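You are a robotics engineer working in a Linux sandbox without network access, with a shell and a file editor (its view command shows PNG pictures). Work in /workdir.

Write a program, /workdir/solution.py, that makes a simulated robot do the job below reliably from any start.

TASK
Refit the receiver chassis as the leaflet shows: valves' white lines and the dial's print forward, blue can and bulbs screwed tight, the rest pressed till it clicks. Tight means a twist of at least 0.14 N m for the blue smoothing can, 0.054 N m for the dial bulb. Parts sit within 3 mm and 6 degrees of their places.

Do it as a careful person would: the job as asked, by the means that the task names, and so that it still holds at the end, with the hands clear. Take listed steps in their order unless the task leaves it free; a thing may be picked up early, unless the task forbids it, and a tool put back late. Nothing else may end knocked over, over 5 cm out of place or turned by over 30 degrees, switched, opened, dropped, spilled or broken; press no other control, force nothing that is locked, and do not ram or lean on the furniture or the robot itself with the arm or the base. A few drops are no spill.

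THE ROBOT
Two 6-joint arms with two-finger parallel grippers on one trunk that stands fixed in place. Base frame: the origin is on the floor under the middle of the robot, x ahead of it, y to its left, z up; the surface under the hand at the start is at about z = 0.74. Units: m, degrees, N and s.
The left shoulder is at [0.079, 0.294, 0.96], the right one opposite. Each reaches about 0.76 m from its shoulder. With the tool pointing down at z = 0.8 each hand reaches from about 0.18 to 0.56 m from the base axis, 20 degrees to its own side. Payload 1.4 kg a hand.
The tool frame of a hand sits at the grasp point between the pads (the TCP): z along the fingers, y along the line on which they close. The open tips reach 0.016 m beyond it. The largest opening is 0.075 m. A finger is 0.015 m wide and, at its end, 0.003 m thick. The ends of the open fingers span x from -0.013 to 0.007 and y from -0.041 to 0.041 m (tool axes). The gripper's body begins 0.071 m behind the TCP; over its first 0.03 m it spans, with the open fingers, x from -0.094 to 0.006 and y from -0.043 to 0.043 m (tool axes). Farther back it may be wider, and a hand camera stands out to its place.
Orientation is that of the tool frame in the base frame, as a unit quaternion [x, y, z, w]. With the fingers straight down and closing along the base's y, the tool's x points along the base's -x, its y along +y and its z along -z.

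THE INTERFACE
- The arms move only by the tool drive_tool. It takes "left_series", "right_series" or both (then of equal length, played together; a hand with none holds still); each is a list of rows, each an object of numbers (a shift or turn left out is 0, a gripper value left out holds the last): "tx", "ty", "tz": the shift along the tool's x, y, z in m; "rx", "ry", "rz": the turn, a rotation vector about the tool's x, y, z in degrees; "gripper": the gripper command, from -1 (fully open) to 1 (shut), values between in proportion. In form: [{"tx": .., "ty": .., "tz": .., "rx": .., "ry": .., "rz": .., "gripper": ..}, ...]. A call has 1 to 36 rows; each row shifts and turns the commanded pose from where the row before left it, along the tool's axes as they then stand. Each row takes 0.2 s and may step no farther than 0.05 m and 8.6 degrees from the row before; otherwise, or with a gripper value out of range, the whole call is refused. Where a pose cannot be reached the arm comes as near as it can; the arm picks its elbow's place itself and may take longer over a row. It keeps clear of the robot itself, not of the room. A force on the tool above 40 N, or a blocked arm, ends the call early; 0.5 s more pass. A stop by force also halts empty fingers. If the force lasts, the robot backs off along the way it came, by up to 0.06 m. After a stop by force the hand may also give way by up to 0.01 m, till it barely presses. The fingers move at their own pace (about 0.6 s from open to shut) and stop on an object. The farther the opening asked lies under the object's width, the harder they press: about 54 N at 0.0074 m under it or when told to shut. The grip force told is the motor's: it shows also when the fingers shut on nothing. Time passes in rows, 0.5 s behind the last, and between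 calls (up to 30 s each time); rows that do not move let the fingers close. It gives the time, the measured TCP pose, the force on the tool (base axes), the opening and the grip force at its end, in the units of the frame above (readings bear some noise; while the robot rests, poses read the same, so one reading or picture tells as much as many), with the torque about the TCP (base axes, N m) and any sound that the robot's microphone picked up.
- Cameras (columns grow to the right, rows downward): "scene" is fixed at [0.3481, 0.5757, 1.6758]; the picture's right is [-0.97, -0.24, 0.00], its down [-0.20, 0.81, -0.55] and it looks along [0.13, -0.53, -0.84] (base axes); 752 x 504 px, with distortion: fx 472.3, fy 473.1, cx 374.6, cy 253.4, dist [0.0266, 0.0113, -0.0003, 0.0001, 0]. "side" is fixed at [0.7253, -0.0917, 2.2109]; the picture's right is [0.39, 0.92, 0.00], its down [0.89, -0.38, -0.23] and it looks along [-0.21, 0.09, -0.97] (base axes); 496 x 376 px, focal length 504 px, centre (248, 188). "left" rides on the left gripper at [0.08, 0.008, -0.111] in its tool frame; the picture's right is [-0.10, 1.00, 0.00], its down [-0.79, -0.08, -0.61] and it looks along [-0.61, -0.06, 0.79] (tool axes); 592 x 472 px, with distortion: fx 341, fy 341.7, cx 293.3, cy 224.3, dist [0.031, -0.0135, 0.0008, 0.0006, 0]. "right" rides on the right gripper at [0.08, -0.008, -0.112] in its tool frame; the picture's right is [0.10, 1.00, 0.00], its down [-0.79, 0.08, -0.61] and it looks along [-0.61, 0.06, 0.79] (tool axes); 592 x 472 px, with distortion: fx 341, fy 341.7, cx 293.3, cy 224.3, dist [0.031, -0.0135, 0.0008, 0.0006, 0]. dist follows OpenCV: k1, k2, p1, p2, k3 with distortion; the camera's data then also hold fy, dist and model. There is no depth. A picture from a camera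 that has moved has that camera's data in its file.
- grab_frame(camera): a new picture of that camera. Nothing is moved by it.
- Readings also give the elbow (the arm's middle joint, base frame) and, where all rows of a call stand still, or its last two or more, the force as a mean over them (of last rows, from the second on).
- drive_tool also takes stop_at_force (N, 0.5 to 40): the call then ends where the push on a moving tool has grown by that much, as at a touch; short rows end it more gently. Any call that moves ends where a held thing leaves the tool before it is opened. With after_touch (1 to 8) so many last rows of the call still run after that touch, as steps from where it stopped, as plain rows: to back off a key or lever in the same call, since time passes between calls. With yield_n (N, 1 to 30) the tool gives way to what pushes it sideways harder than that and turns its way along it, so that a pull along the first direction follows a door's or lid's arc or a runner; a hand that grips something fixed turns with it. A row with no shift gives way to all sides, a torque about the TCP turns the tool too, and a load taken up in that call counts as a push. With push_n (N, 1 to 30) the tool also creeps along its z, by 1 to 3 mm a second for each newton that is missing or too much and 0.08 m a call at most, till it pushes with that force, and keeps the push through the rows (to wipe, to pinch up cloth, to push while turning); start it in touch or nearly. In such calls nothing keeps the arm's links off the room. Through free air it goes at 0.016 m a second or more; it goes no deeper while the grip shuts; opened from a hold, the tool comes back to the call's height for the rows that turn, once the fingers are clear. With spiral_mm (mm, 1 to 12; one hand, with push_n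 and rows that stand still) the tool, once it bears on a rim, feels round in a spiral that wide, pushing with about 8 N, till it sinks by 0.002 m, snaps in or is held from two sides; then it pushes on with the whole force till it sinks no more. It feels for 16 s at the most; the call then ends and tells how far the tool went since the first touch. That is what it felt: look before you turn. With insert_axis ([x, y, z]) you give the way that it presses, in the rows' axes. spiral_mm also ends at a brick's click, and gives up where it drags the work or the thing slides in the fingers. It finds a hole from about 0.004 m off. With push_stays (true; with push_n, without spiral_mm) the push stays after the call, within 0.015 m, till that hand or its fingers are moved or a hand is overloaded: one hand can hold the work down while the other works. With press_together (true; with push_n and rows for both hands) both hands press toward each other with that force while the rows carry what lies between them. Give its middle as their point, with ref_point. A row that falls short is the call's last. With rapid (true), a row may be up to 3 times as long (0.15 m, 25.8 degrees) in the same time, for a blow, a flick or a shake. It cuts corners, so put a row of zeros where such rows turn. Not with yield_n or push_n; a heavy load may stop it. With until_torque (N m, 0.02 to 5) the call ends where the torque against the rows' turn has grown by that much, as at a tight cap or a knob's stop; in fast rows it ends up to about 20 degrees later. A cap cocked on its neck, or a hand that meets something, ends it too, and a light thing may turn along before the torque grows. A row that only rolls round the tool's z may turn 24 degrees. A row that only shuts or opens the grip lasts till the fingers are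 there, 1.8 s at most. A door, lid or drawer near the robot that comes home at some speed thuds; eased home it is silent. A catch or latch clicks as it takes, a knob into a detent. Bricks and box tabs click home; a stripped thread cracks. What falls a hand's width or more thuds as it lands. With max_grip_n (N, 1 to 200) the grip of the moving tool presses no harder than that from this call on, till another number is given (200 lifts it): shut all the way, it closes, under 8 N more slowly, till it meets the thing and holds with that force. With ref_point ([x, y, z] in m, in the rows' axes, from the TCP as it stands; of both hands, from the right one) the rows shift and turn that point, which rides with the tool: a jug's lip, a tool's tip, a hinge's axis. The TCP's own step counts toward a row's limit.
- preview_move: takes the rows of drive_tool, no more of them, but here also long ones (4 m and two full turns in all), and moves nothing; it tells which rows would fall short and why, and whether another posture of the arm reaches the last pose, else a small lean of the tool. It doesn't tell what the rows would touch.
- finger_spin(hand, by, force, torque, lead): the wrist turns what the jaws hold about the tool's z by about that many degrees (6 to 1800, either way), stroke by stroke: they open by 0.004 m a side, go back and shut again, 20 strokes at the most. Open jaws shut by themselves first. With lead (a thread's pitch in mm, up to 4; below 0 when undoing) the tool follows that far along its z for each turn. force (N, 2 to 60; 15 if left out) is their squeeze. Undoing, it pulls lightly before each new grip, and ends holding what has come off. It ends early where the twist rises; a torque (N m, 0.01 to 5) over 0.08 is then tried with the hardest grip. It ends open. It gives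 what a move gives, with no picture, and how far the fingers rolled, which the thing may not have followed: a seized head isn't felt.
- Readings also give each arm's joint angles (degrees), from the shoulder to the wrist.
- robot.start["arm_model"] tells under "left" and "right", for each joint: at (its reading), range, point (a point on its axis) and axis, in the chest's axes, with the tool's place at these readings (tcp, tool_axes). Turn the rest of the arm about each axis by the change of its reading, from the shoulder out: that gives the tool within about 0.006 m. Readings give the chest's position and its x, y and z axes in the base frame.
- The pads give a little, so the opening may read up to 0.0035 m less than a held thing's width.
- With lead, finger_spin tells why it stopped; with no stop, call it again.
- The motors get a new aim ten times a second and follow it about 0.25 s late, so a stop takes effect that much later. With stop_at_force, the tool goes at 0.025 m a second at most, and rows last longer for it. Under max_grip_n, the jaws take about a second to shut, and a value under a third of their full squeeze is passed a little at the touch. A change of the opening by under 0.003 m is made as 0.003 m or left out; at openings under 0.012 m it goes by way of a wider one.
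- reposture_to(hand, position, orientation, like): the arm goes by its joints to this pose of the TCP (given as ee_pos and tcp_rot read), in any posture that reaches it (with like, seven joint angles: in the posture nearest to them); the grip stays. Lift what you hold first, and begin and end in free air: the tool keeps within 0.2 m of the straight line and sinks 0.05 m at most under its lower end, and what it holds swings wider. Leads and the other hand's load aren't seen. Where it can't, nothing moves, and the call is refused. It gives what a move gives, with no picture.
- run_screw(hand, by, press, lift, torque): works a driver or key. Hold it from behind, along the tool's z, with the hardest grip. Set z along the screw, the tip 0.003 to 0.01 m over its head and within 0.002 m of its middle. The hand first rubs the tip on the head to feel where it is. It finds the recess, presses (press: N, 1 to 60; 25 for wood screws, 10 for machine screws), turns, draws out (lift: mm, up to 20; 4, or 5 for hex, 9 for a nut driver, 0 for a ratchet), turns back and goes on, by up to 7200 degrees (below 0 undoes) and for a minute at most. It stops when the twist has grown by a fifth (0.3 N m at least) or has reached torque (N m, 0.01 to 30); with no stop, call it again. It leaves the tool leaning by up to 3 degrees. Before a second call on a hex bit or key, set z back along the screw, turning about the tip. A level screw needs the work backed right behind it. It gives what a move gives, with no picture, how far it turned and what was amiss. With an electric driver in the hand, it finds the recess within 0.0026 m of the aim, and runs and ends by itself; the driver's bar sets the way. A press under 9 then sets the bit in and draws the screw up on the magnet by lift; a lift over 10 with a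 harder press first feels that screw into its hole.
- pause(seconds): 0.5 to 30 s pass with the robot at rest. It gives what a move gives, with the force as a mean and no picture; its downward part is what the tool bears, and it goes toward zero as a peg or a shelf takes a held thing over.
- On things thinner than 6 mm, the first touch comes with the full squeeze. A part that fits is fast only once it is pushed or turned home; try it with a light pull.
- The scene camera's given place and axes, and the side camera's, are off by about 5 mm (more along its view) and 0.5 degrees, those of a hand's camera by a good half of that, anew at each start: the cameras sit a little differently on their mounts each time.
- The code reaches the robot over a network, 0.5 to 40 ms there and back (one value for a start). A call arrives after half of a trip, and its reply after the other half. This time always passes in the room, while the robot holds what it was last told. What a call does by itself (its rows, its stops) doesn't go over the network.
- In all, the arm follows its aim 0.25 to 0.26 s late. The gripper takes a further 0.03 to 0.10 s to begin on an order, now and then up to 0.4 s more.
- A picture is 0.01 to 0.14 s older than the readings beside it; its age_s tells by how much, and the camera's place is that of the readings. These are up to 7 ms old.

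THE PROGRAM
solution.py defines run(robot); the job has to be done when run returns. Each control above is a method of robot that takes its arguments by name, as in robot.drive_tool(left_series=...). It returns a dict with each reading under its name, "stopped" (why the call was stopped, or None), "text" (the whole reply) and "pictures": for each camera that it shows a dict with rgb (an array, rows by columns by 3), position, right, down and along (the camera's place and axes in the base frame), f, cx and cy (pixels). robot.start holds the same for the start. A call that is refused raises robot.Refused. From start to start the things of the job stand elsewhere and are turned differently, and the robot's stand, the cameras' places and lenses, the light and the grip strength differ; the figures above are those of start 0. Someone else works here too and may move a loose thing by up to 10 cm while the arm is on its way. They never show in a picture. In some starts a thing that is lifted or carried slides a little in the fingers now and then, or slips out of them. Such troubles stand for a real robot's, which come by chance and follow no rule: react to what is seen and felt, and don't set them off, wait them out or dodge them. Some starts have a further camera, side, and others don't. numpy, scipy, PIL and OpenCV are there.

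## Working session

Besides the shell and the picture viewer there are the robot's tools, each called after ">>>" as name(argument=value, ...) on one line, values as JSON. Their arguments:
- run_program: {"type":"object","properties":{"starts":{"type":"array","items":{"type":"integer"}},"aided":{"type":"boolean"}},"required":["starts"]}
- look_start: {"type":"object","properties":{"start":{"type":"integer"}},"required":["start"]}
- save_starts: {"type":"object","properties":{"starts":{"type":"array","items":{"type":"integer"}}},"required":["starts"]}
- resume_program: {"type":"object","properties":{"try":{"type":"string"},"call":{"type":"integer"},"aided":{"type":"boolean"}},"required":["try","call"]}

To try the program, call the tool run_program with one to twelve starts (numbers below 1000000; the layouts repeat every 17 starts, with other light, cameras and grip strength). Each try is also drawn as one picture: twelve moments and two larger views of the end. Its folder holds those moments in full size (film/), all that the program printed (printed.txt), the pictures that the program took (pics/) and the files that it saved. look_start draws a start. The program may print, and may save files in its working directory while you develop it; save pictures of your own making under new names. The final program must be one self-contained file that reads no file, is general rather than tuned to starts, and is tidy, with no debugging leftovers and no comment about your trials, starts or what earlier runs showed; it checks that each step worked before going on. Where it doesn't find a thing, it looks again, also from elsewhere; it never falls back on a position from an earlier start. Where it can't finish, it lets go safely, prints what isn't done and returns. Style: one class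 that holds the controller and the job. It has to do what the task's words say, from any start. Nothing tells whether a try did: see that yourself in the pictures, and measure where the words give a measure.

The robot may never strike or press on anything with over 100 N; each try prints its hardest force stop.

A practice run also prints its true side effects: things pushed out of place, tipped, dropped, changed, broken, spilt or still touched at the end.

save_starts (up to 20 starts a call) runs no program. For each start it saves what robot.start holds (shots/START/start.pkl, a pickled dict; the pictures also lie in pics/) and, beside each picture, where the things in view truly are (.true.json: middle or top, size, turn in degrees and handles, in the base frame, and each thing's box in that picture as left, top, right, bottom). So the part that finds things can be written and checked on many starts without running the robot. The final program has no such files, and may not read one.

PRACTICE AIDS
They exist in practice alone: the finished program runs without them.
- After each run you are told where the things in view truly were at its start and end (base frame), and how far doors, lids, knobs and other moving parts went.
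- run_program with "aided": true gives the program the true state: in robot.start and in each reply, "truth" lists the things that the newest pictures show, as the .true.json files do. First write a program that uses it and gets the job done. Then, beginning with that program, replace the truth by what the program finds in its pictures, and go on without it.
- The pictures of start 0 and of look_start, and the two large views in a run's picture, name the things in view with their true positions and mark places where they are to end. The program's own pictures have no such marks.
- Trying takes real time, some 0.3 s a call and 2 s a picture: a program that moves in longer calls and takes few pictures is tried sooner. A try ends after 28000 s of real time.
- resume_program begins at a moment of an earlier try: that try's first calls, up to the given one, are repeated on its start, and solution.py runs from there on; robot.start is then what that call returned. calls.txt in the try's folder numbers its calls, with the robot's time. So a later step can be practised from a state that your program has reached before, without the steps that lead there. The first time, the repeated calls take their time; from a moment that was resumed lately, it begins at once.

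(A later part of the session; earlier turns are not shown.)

```bash
cd /workdir && grep -n -i "start [0-9]\|trial\|earlier run\|debug\|TODO" solution.py | head; grep -n "#" solution.py | head -80; ls | head -80
```

```text
336:    """How strongly the picture changes as expected at pixels (edge, trial, 2):
1180:    def trial(self, view, names, doubted, spread, axes=np.eye(4)):
1194:                moved = self.trial(view, [name], name, spread, self.pivot(name))
1213:            fit = self.trial(view, things, hand + " hand", 3 * PLAY)
1232:        fit = self.trial(view, self.group(name), name, (7, 7, 0, 0, 0, 3))
28:# ---------------------------------------------------------------- rigid frames
113:# ---------------------------------------------------------------- solids
114:# A shape is a list of solids. Each solid carries points along its edges, one
115:# row each: place, tangent, the two faces' normals, crease flag, edge length.
246:# ---------------------------------------------------------------- pictures
327:    grazed = own & ~own[::-1] & (len(shape) < 6)  # a simple shape does not hide its own outline
374:    pictured = (behind > -0.03) & (np.abs(aside) < 0.23)  # the leaflet shows parts, too
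403:# ---------------------------------------------------------------- arms
405:# An arm's errors: six joint offsets, four sags (per N m), and the misalignment of its foot.
408:PLAY = np.array([1.5, 1.5, 1.5, 0.3, 0.3, 0.3])  # mm and degrees by which a hand strays beyond that
409:STIFFNESS = np.array([80, 80, 80, 10, 10, 10]) * DEG  # N m for each degree that a joint is held back
410:STRETCHED = 20  # the least angle asked of an elbow
411:WIGGLE = np.array([0.6, 0.9, -0.9, 1.2, 1.2, 1.2])  # degrees that free each joint of its friction
552:# ---------------------------------------------------------------- what the things look like
553:# Sizes in mm. Every thing has its origin under its middle, x to its back, y to the left.
599:PEDESTAL = [block(GRIPPER, (-70, 168), (-433, 433), (-300, -110), trust=0)]  # the robot's own, from its chest
608:# The leaflet's steps, in their order. seat: where the part's foot ends on the chassis; rest and
609:# rim: the heights at which it stands loosely and at which it enters; width and grip: across the
610:# jaws, and the height to hold it at; pad: how far beyond the TCP it is held; over: how far it
611:# slides down a valve before it enters; span: how far from its middle the two ends enter, where
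612:# they enter apart; twist: the torque that counts as tight.
632:# The racks, and the places (mm) of the holes that are cut in them for the parts.
641:SCREW_GRIP = 42  # N: the pads slip before a thread can strip
642:SLIDE, SWIVEL = (2, 0.3, 7, 0.5, 1, 0.5), (3, 0.3, 7, 1, 7, 1)  # mm and degrees: how a part may shift between the pads
644:HANDY_SPOTS = ((0.32, 0.05), (0.3, 0.13), (0.32, -0.05))  # where both arms reach the mat with ease
645:FARTHEST = 0.72  # from a shoulder: no hand gets to what lies beyond
700:# What stands on the bench, which hands look at it, and the middles of the fields in which it is sought.
710:FIELD = (35, 35, 0, 0, 0, 4)  # mm and degrees: the spread of one such field
711:POSTURES = [(0, 0), (180, 0), *itertools.product((40, 70, 90, 110), range(0, 360, 20))]  # tilt and yaw after a fall
714:# ---------------------------------------------------------------- room and stray things
769:    if spec.keyed:  # a valve is slimmer at its ends
874:    # ------------------------------------------------------------ belief
875:    # Things, hands and cameras form a tree of frames. One Kalman filter holds
876:    # the error of every frame against its parent and the arms' joint errors.
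935:    # ------------------------------------------------------------ fitting shapes to pictures
1026:    # ------------------------------------------------------------ moving
1160:    # ------------------------------------------------------------ looking
1222:        elif fit and patient:  # the arm may still be swinging
1262:    # ------------------------------------------------------------ finding things
1385:        if tilt_of(last) > 60 and last[2, 3] < TABLE_Z + 0.03:  # it lay on the mat, and will hardly have rolled far
1434:                if shape is SCREEN:  # its ends look alike: they are taken to lie as they did
1474:    # ------------------------------------------------------------ choosing a grasp
1520:            hidden = np.maximum(np.abs(turns) - 45, 0) / 150 * ("valve" in name)  # its line should face the camera
1552:            for aside in (-65, 135, 0, 180) if spec.keyed else (0, 180, -65, 60):  # sideways, it is easy to stand up
1584:    # ------------------------------------------------------------ taking a part
1589:        faint = not parent and name in self.missed & self.hunted  # missed, yet found again: it may lie in shadow
1622:        if tilt_of(self.pose(name)) > 25:  # the jaws may be far from level: come in square to their line
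1630:            if apart(arm.read, arm.aim)[0] > 20:  # something is in the way
1657:        if rack in RACKS:  # skew jaws turn the rack a little as they shut
1682:        if self.look(hand).seen.get(name, 1) < 0.2 or tilt_of(local) > 25:  # it may have toppled or rolled
1701:    # ------------------------------------------------------------ fitting a part
1758:        unsure = 120 / spec.grip * (name in self.hunted)  # degrees: a short part's tilt is hard to see after a fall
1790:            if spec.span:  # the clips make no click
1793:                if heights[-2] - 0.8 < heights[-1] < 3:  # it is down, and a firmer push sinks it no more
1825:    # ------------------------------------------------------------ the job
1869:            self.entered = None  # it is to be lifted out again
__pycache__
arg.txt
ba0.py
ba1.py
build.sh
camposes.pkl
cl.py
core.py
dev.py
e60.py
e61.py
ed.py
ev.sh
ev2.sh
final_057.py
final_063.py
fr.npy
lg.sh
lib0.py
log.txt
mo.py
mont.py
off0.py
params.pkl
pics
pmodel.py
r22.sh
res.py
runs
sec.sh
shots
solution.py
src
src_021
src_025
src_030
src_034
src_039
src_042
src_043
src_046
src_052
src_056
src_057
src_063
st.py
start0
t1.py
t10.py
t11.py
t12.py
t13.py
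t14.py
t15.py
t16.py
t17.py
t18.py
t19.py
t2.py
t20.py
t21.py
t22.py
t23.py
t24.py
t25.py
t26.py
t27.py
t28.py
t29.py
t3.py
t30.py
t31.py
t32.py
t33.py
t4.py
t40.py
t41.py
t5.py
t6.py
t60.py
```

```bash
cd /workdir && ls runs | tail -15; for d in runs/063_*; do echo "== $d"; cat $d/printed.txt 2>/dev/null | tail -8; done; sed -n 1,27p solution.py; sed -n 1825,1950p solution.py
```

```text
062_start4
062_start8
062_start9
063_start233
063_start234
063_start235
063_start236
063_start237
063_start238
063_start239
063_start240
063_start241
063_start242
063_start243
063_start244
== runs/063_start233
At the first coil can: the first coil can is not in the fingers.
At the first coil can: the first coil can lies where the fingers cannot take it.
At the first coil can: the first coil can lies where the fingers cannot take it.
At the first coil can: the first coil can lies where the fingers cannot take it.
At the first coil can: the first coil can lies where the fingers cannot take it.
Not done: first coil can, second coil can, black valve, glass valve, grey valve, blue can, tuning drum, voltage plug, first bulb, second bulb, dial glass.
== runs/063_start234
The chassis is refitted.
== runs/063_start235
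The chassis is refitted.
== runs/063_start236
The chassis is refitted.
== runs/063_start237
The chassis is refitted.
== runs/063_start238
At the dial glass: the dial glass does not go down in its clips.
The chassis is refitted.
== runs/063_start239
The chassis is refitted.
== runs/063_start240
The chassis is refitted.
== runs/063_start241
The chassis is refitted.
== runs/063_start242
The chassis is refitted.
== runs/063_start243
At the blue can: the blue can is not in the fingers.
At the blue can: the blue can is not where it was.
The chassis is refitted.
== runs/063_start244
The chassis is refitted.
"""Refit a valve receiver's chassis with two soft-jointed arms.

Simple solid models of the things are fitted to the edges in the pictures. One
Kalman filter turns these fits into the places of the things, of the parts in
the fingers and of the hands themselves, whose readings are off. The parts are
then fitted in the leaflet's order: each is lined up by sight, set in lightly,
and pressed till it is heard to click or turned till the twist has grown.
"""

import itertools
from collections import Counter
from contextlib import suppress
from functools import partial
from types import SimpleNamespace as Data

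import cv2
import numpy as np
from scipy.spatial import ConvexHull
from scipy.spatial.distance import cdist
from scipy.spatial.transform import Rotation

MM = 0.001
DEG = np.pi / 180
UP = np.array([0.0, 0.0, 1.0])
HANDS = ("left", "right")


    # ------------------------------------------------------------ the job

    def choose_hold(self, name):
        """Find a part and choose how to take it: straight to its place if that can be done."""
        if name in self.astray or not self.known(name):
            find = self.seek_in_stand if PARTS[name].shape is DIAL else self.hunt
            find(name)
        self.find_line(name)
        if name not in self.unread:
            grasp = self.plan_fitting(name)
            if grasp.ease > (-0.3 if PARTS[name].shape is DIAL else 0.1):
                return grasp
        return self.plan_changing(name)

    def fetch(self, name):
        """Get a part into a hold that suits its place, if need be by way of the mat."""
        if not self.known("chassis"):
            raise Trouble("the chassis is nowhere to be seen")
        for _ in range(6):
            if not any(arm.holds for arm in self.arms.values()):
                self.pick(name, self.choose_hold(name))
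            if self.grasp.stopover is None:
                return
            self.set_down(name, self.grasp.hand, None, self.grasp.stopover)
        raise Trouble(f"the {name} cannot be brought into a fitting hold")

    def press_home(self, name, grasp):
        """Press a part till it clicks, if need be with a new grip that lets it straighten itself."""
        if self.press(name, grasp, (14, 20, 25, 29)):
            return grasp
        self.release(name, grasp)
        self.move(grasp.hand, self.pose(name) @ grasp.hold)
        self.look(grasp.hand)
        self.grip(name, grasp.hand)
        self.entered = name
        if self.press(name, grasp, (25, 29, 33)):
            return grasp
        self.release(name, grasp)
        self.think_again(name)
        raise Trouble(f"the {name} does not click home")

    def seat_dial(self, name, grasp):
        """Press the dial glass down, let go, and see from its face that both its ends are down in their clips."""
        if not self.press(name, grasp, (14, 20, 25, 29)):
            self.entered = None  # it is to be lifted out again
            raise Trouble(f"the {name} does not go down in its clips")
        self.leave(name, grasp)
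        view = self.look(other_than(grasp.hand))
        self.add(name, "chassis", inv(self.pose("chassis")) @ self.seat(name), DIAL)
        self.loosen(name, (0.5, 5, 7, 5, 1, 0.5), level(middle_of(DIAL)))
        fit = self.update(view, [name])
        view.seen[name] = fit.score if fit else 0
        self.expect(view, name)
        if np.abs(self.off_seat(name)).max() > 2.5:
            raise Trouble(f"the {name} does not sit in its clips")
        self.done.add(name)

    def think_again(self, name):
        """Doubt a part that does not click: after a fall it may be the wrong way up, and
        the screens, which look alike from either end, each fit only their own valve."""
        if name not in SCREENS:
            self.astray |= self.hunted & {name}
        elif name in self.hunted:
            self.nodes[name].local = upended(SCREEN, self.nodes[name].local)
        elif name == SCREENS[0]:
            self.seats.update(zip(SCREENS, [self.seats[screen] for screen in SCREENS[::-1]]))

    def refit(self, name):
        """Take a part on from wherever it is now till it is fast in its place."""
        spec = PARTS[name]
        self.threaded -= self.astray
        if name not in self.threaded:
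            self.fetch(name)
            self.enter(name, self.grasp)
            if spec.twist:
                self.threaded.add(name)
                self.leave(name, self.grasp)
        if spec.span:
            return self.seat_dial(name, self.grasp)
        grasp = self.screw(name) if spec.twist else self.press_home(name, self.grasp)
        self.done.add(name)
        self.leave(name, grasp)

    def draw_back(self):
        """Leave a part that stands in its opening there, and lift both hands clear of everything."""
        for hand, arm in self.arms.items():
            self.hold_still(hand)
            arm.droop, arm.doubt = np.zeros(6), 1.0
            with suppress(Trouble):
                if arm.holds and self.entered:
                    self.release(arm.holds, self.grasp)
                pose = self.pose(hand + " hand")
                lowest = carry(pose, self.carried_points(hand, arm.gap))[:, 2].min()
                if lowest < TABLE_Z + 0.14:
                    self.move(hand, shifted(pose, UP * (TABLE_Z + 0.15 - lowest)), step=0.008)
        self.entered = None

    def see_through(self, name):
        """Carry out one step of the leaflet, taking stock afresh after each mishap; True if it is done."""
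        self.missed, mishaps = set(), Counter()
        while sum(mishaps.values()) < 10 and 4 not in mishaps.values():
            try:
                if mishaps or not self.known("chassis"):
                    self.survey(self.missed)
                if name not in self.done:
                    self.refit(name)
                break
            except (Trouble, self.robot.Refused) as trouble:
                print(f"At the {name}: {trouble}.")
                mishaps[str(trouble)] += 1
                self.draw_back()
        return name in self.done

    def run(self):
        finished = all(self.see_through(name) for name in PARTS)
        for hand, arm in self.arms.items():
            with suppress(Trouble, self.robot.Refused):
                if arm.holds:
                    self.set_down(arm.holds, hand, self.grasp.rack, self.grasp.origin)
                self.park(hand)
        print("The chassis is refitted." if finished else
              "Not done: " + ", ".join(name for name in PARTS if name not in self.done) + ".")


def run(robot):
    ChassisRefit(robot).run()
```

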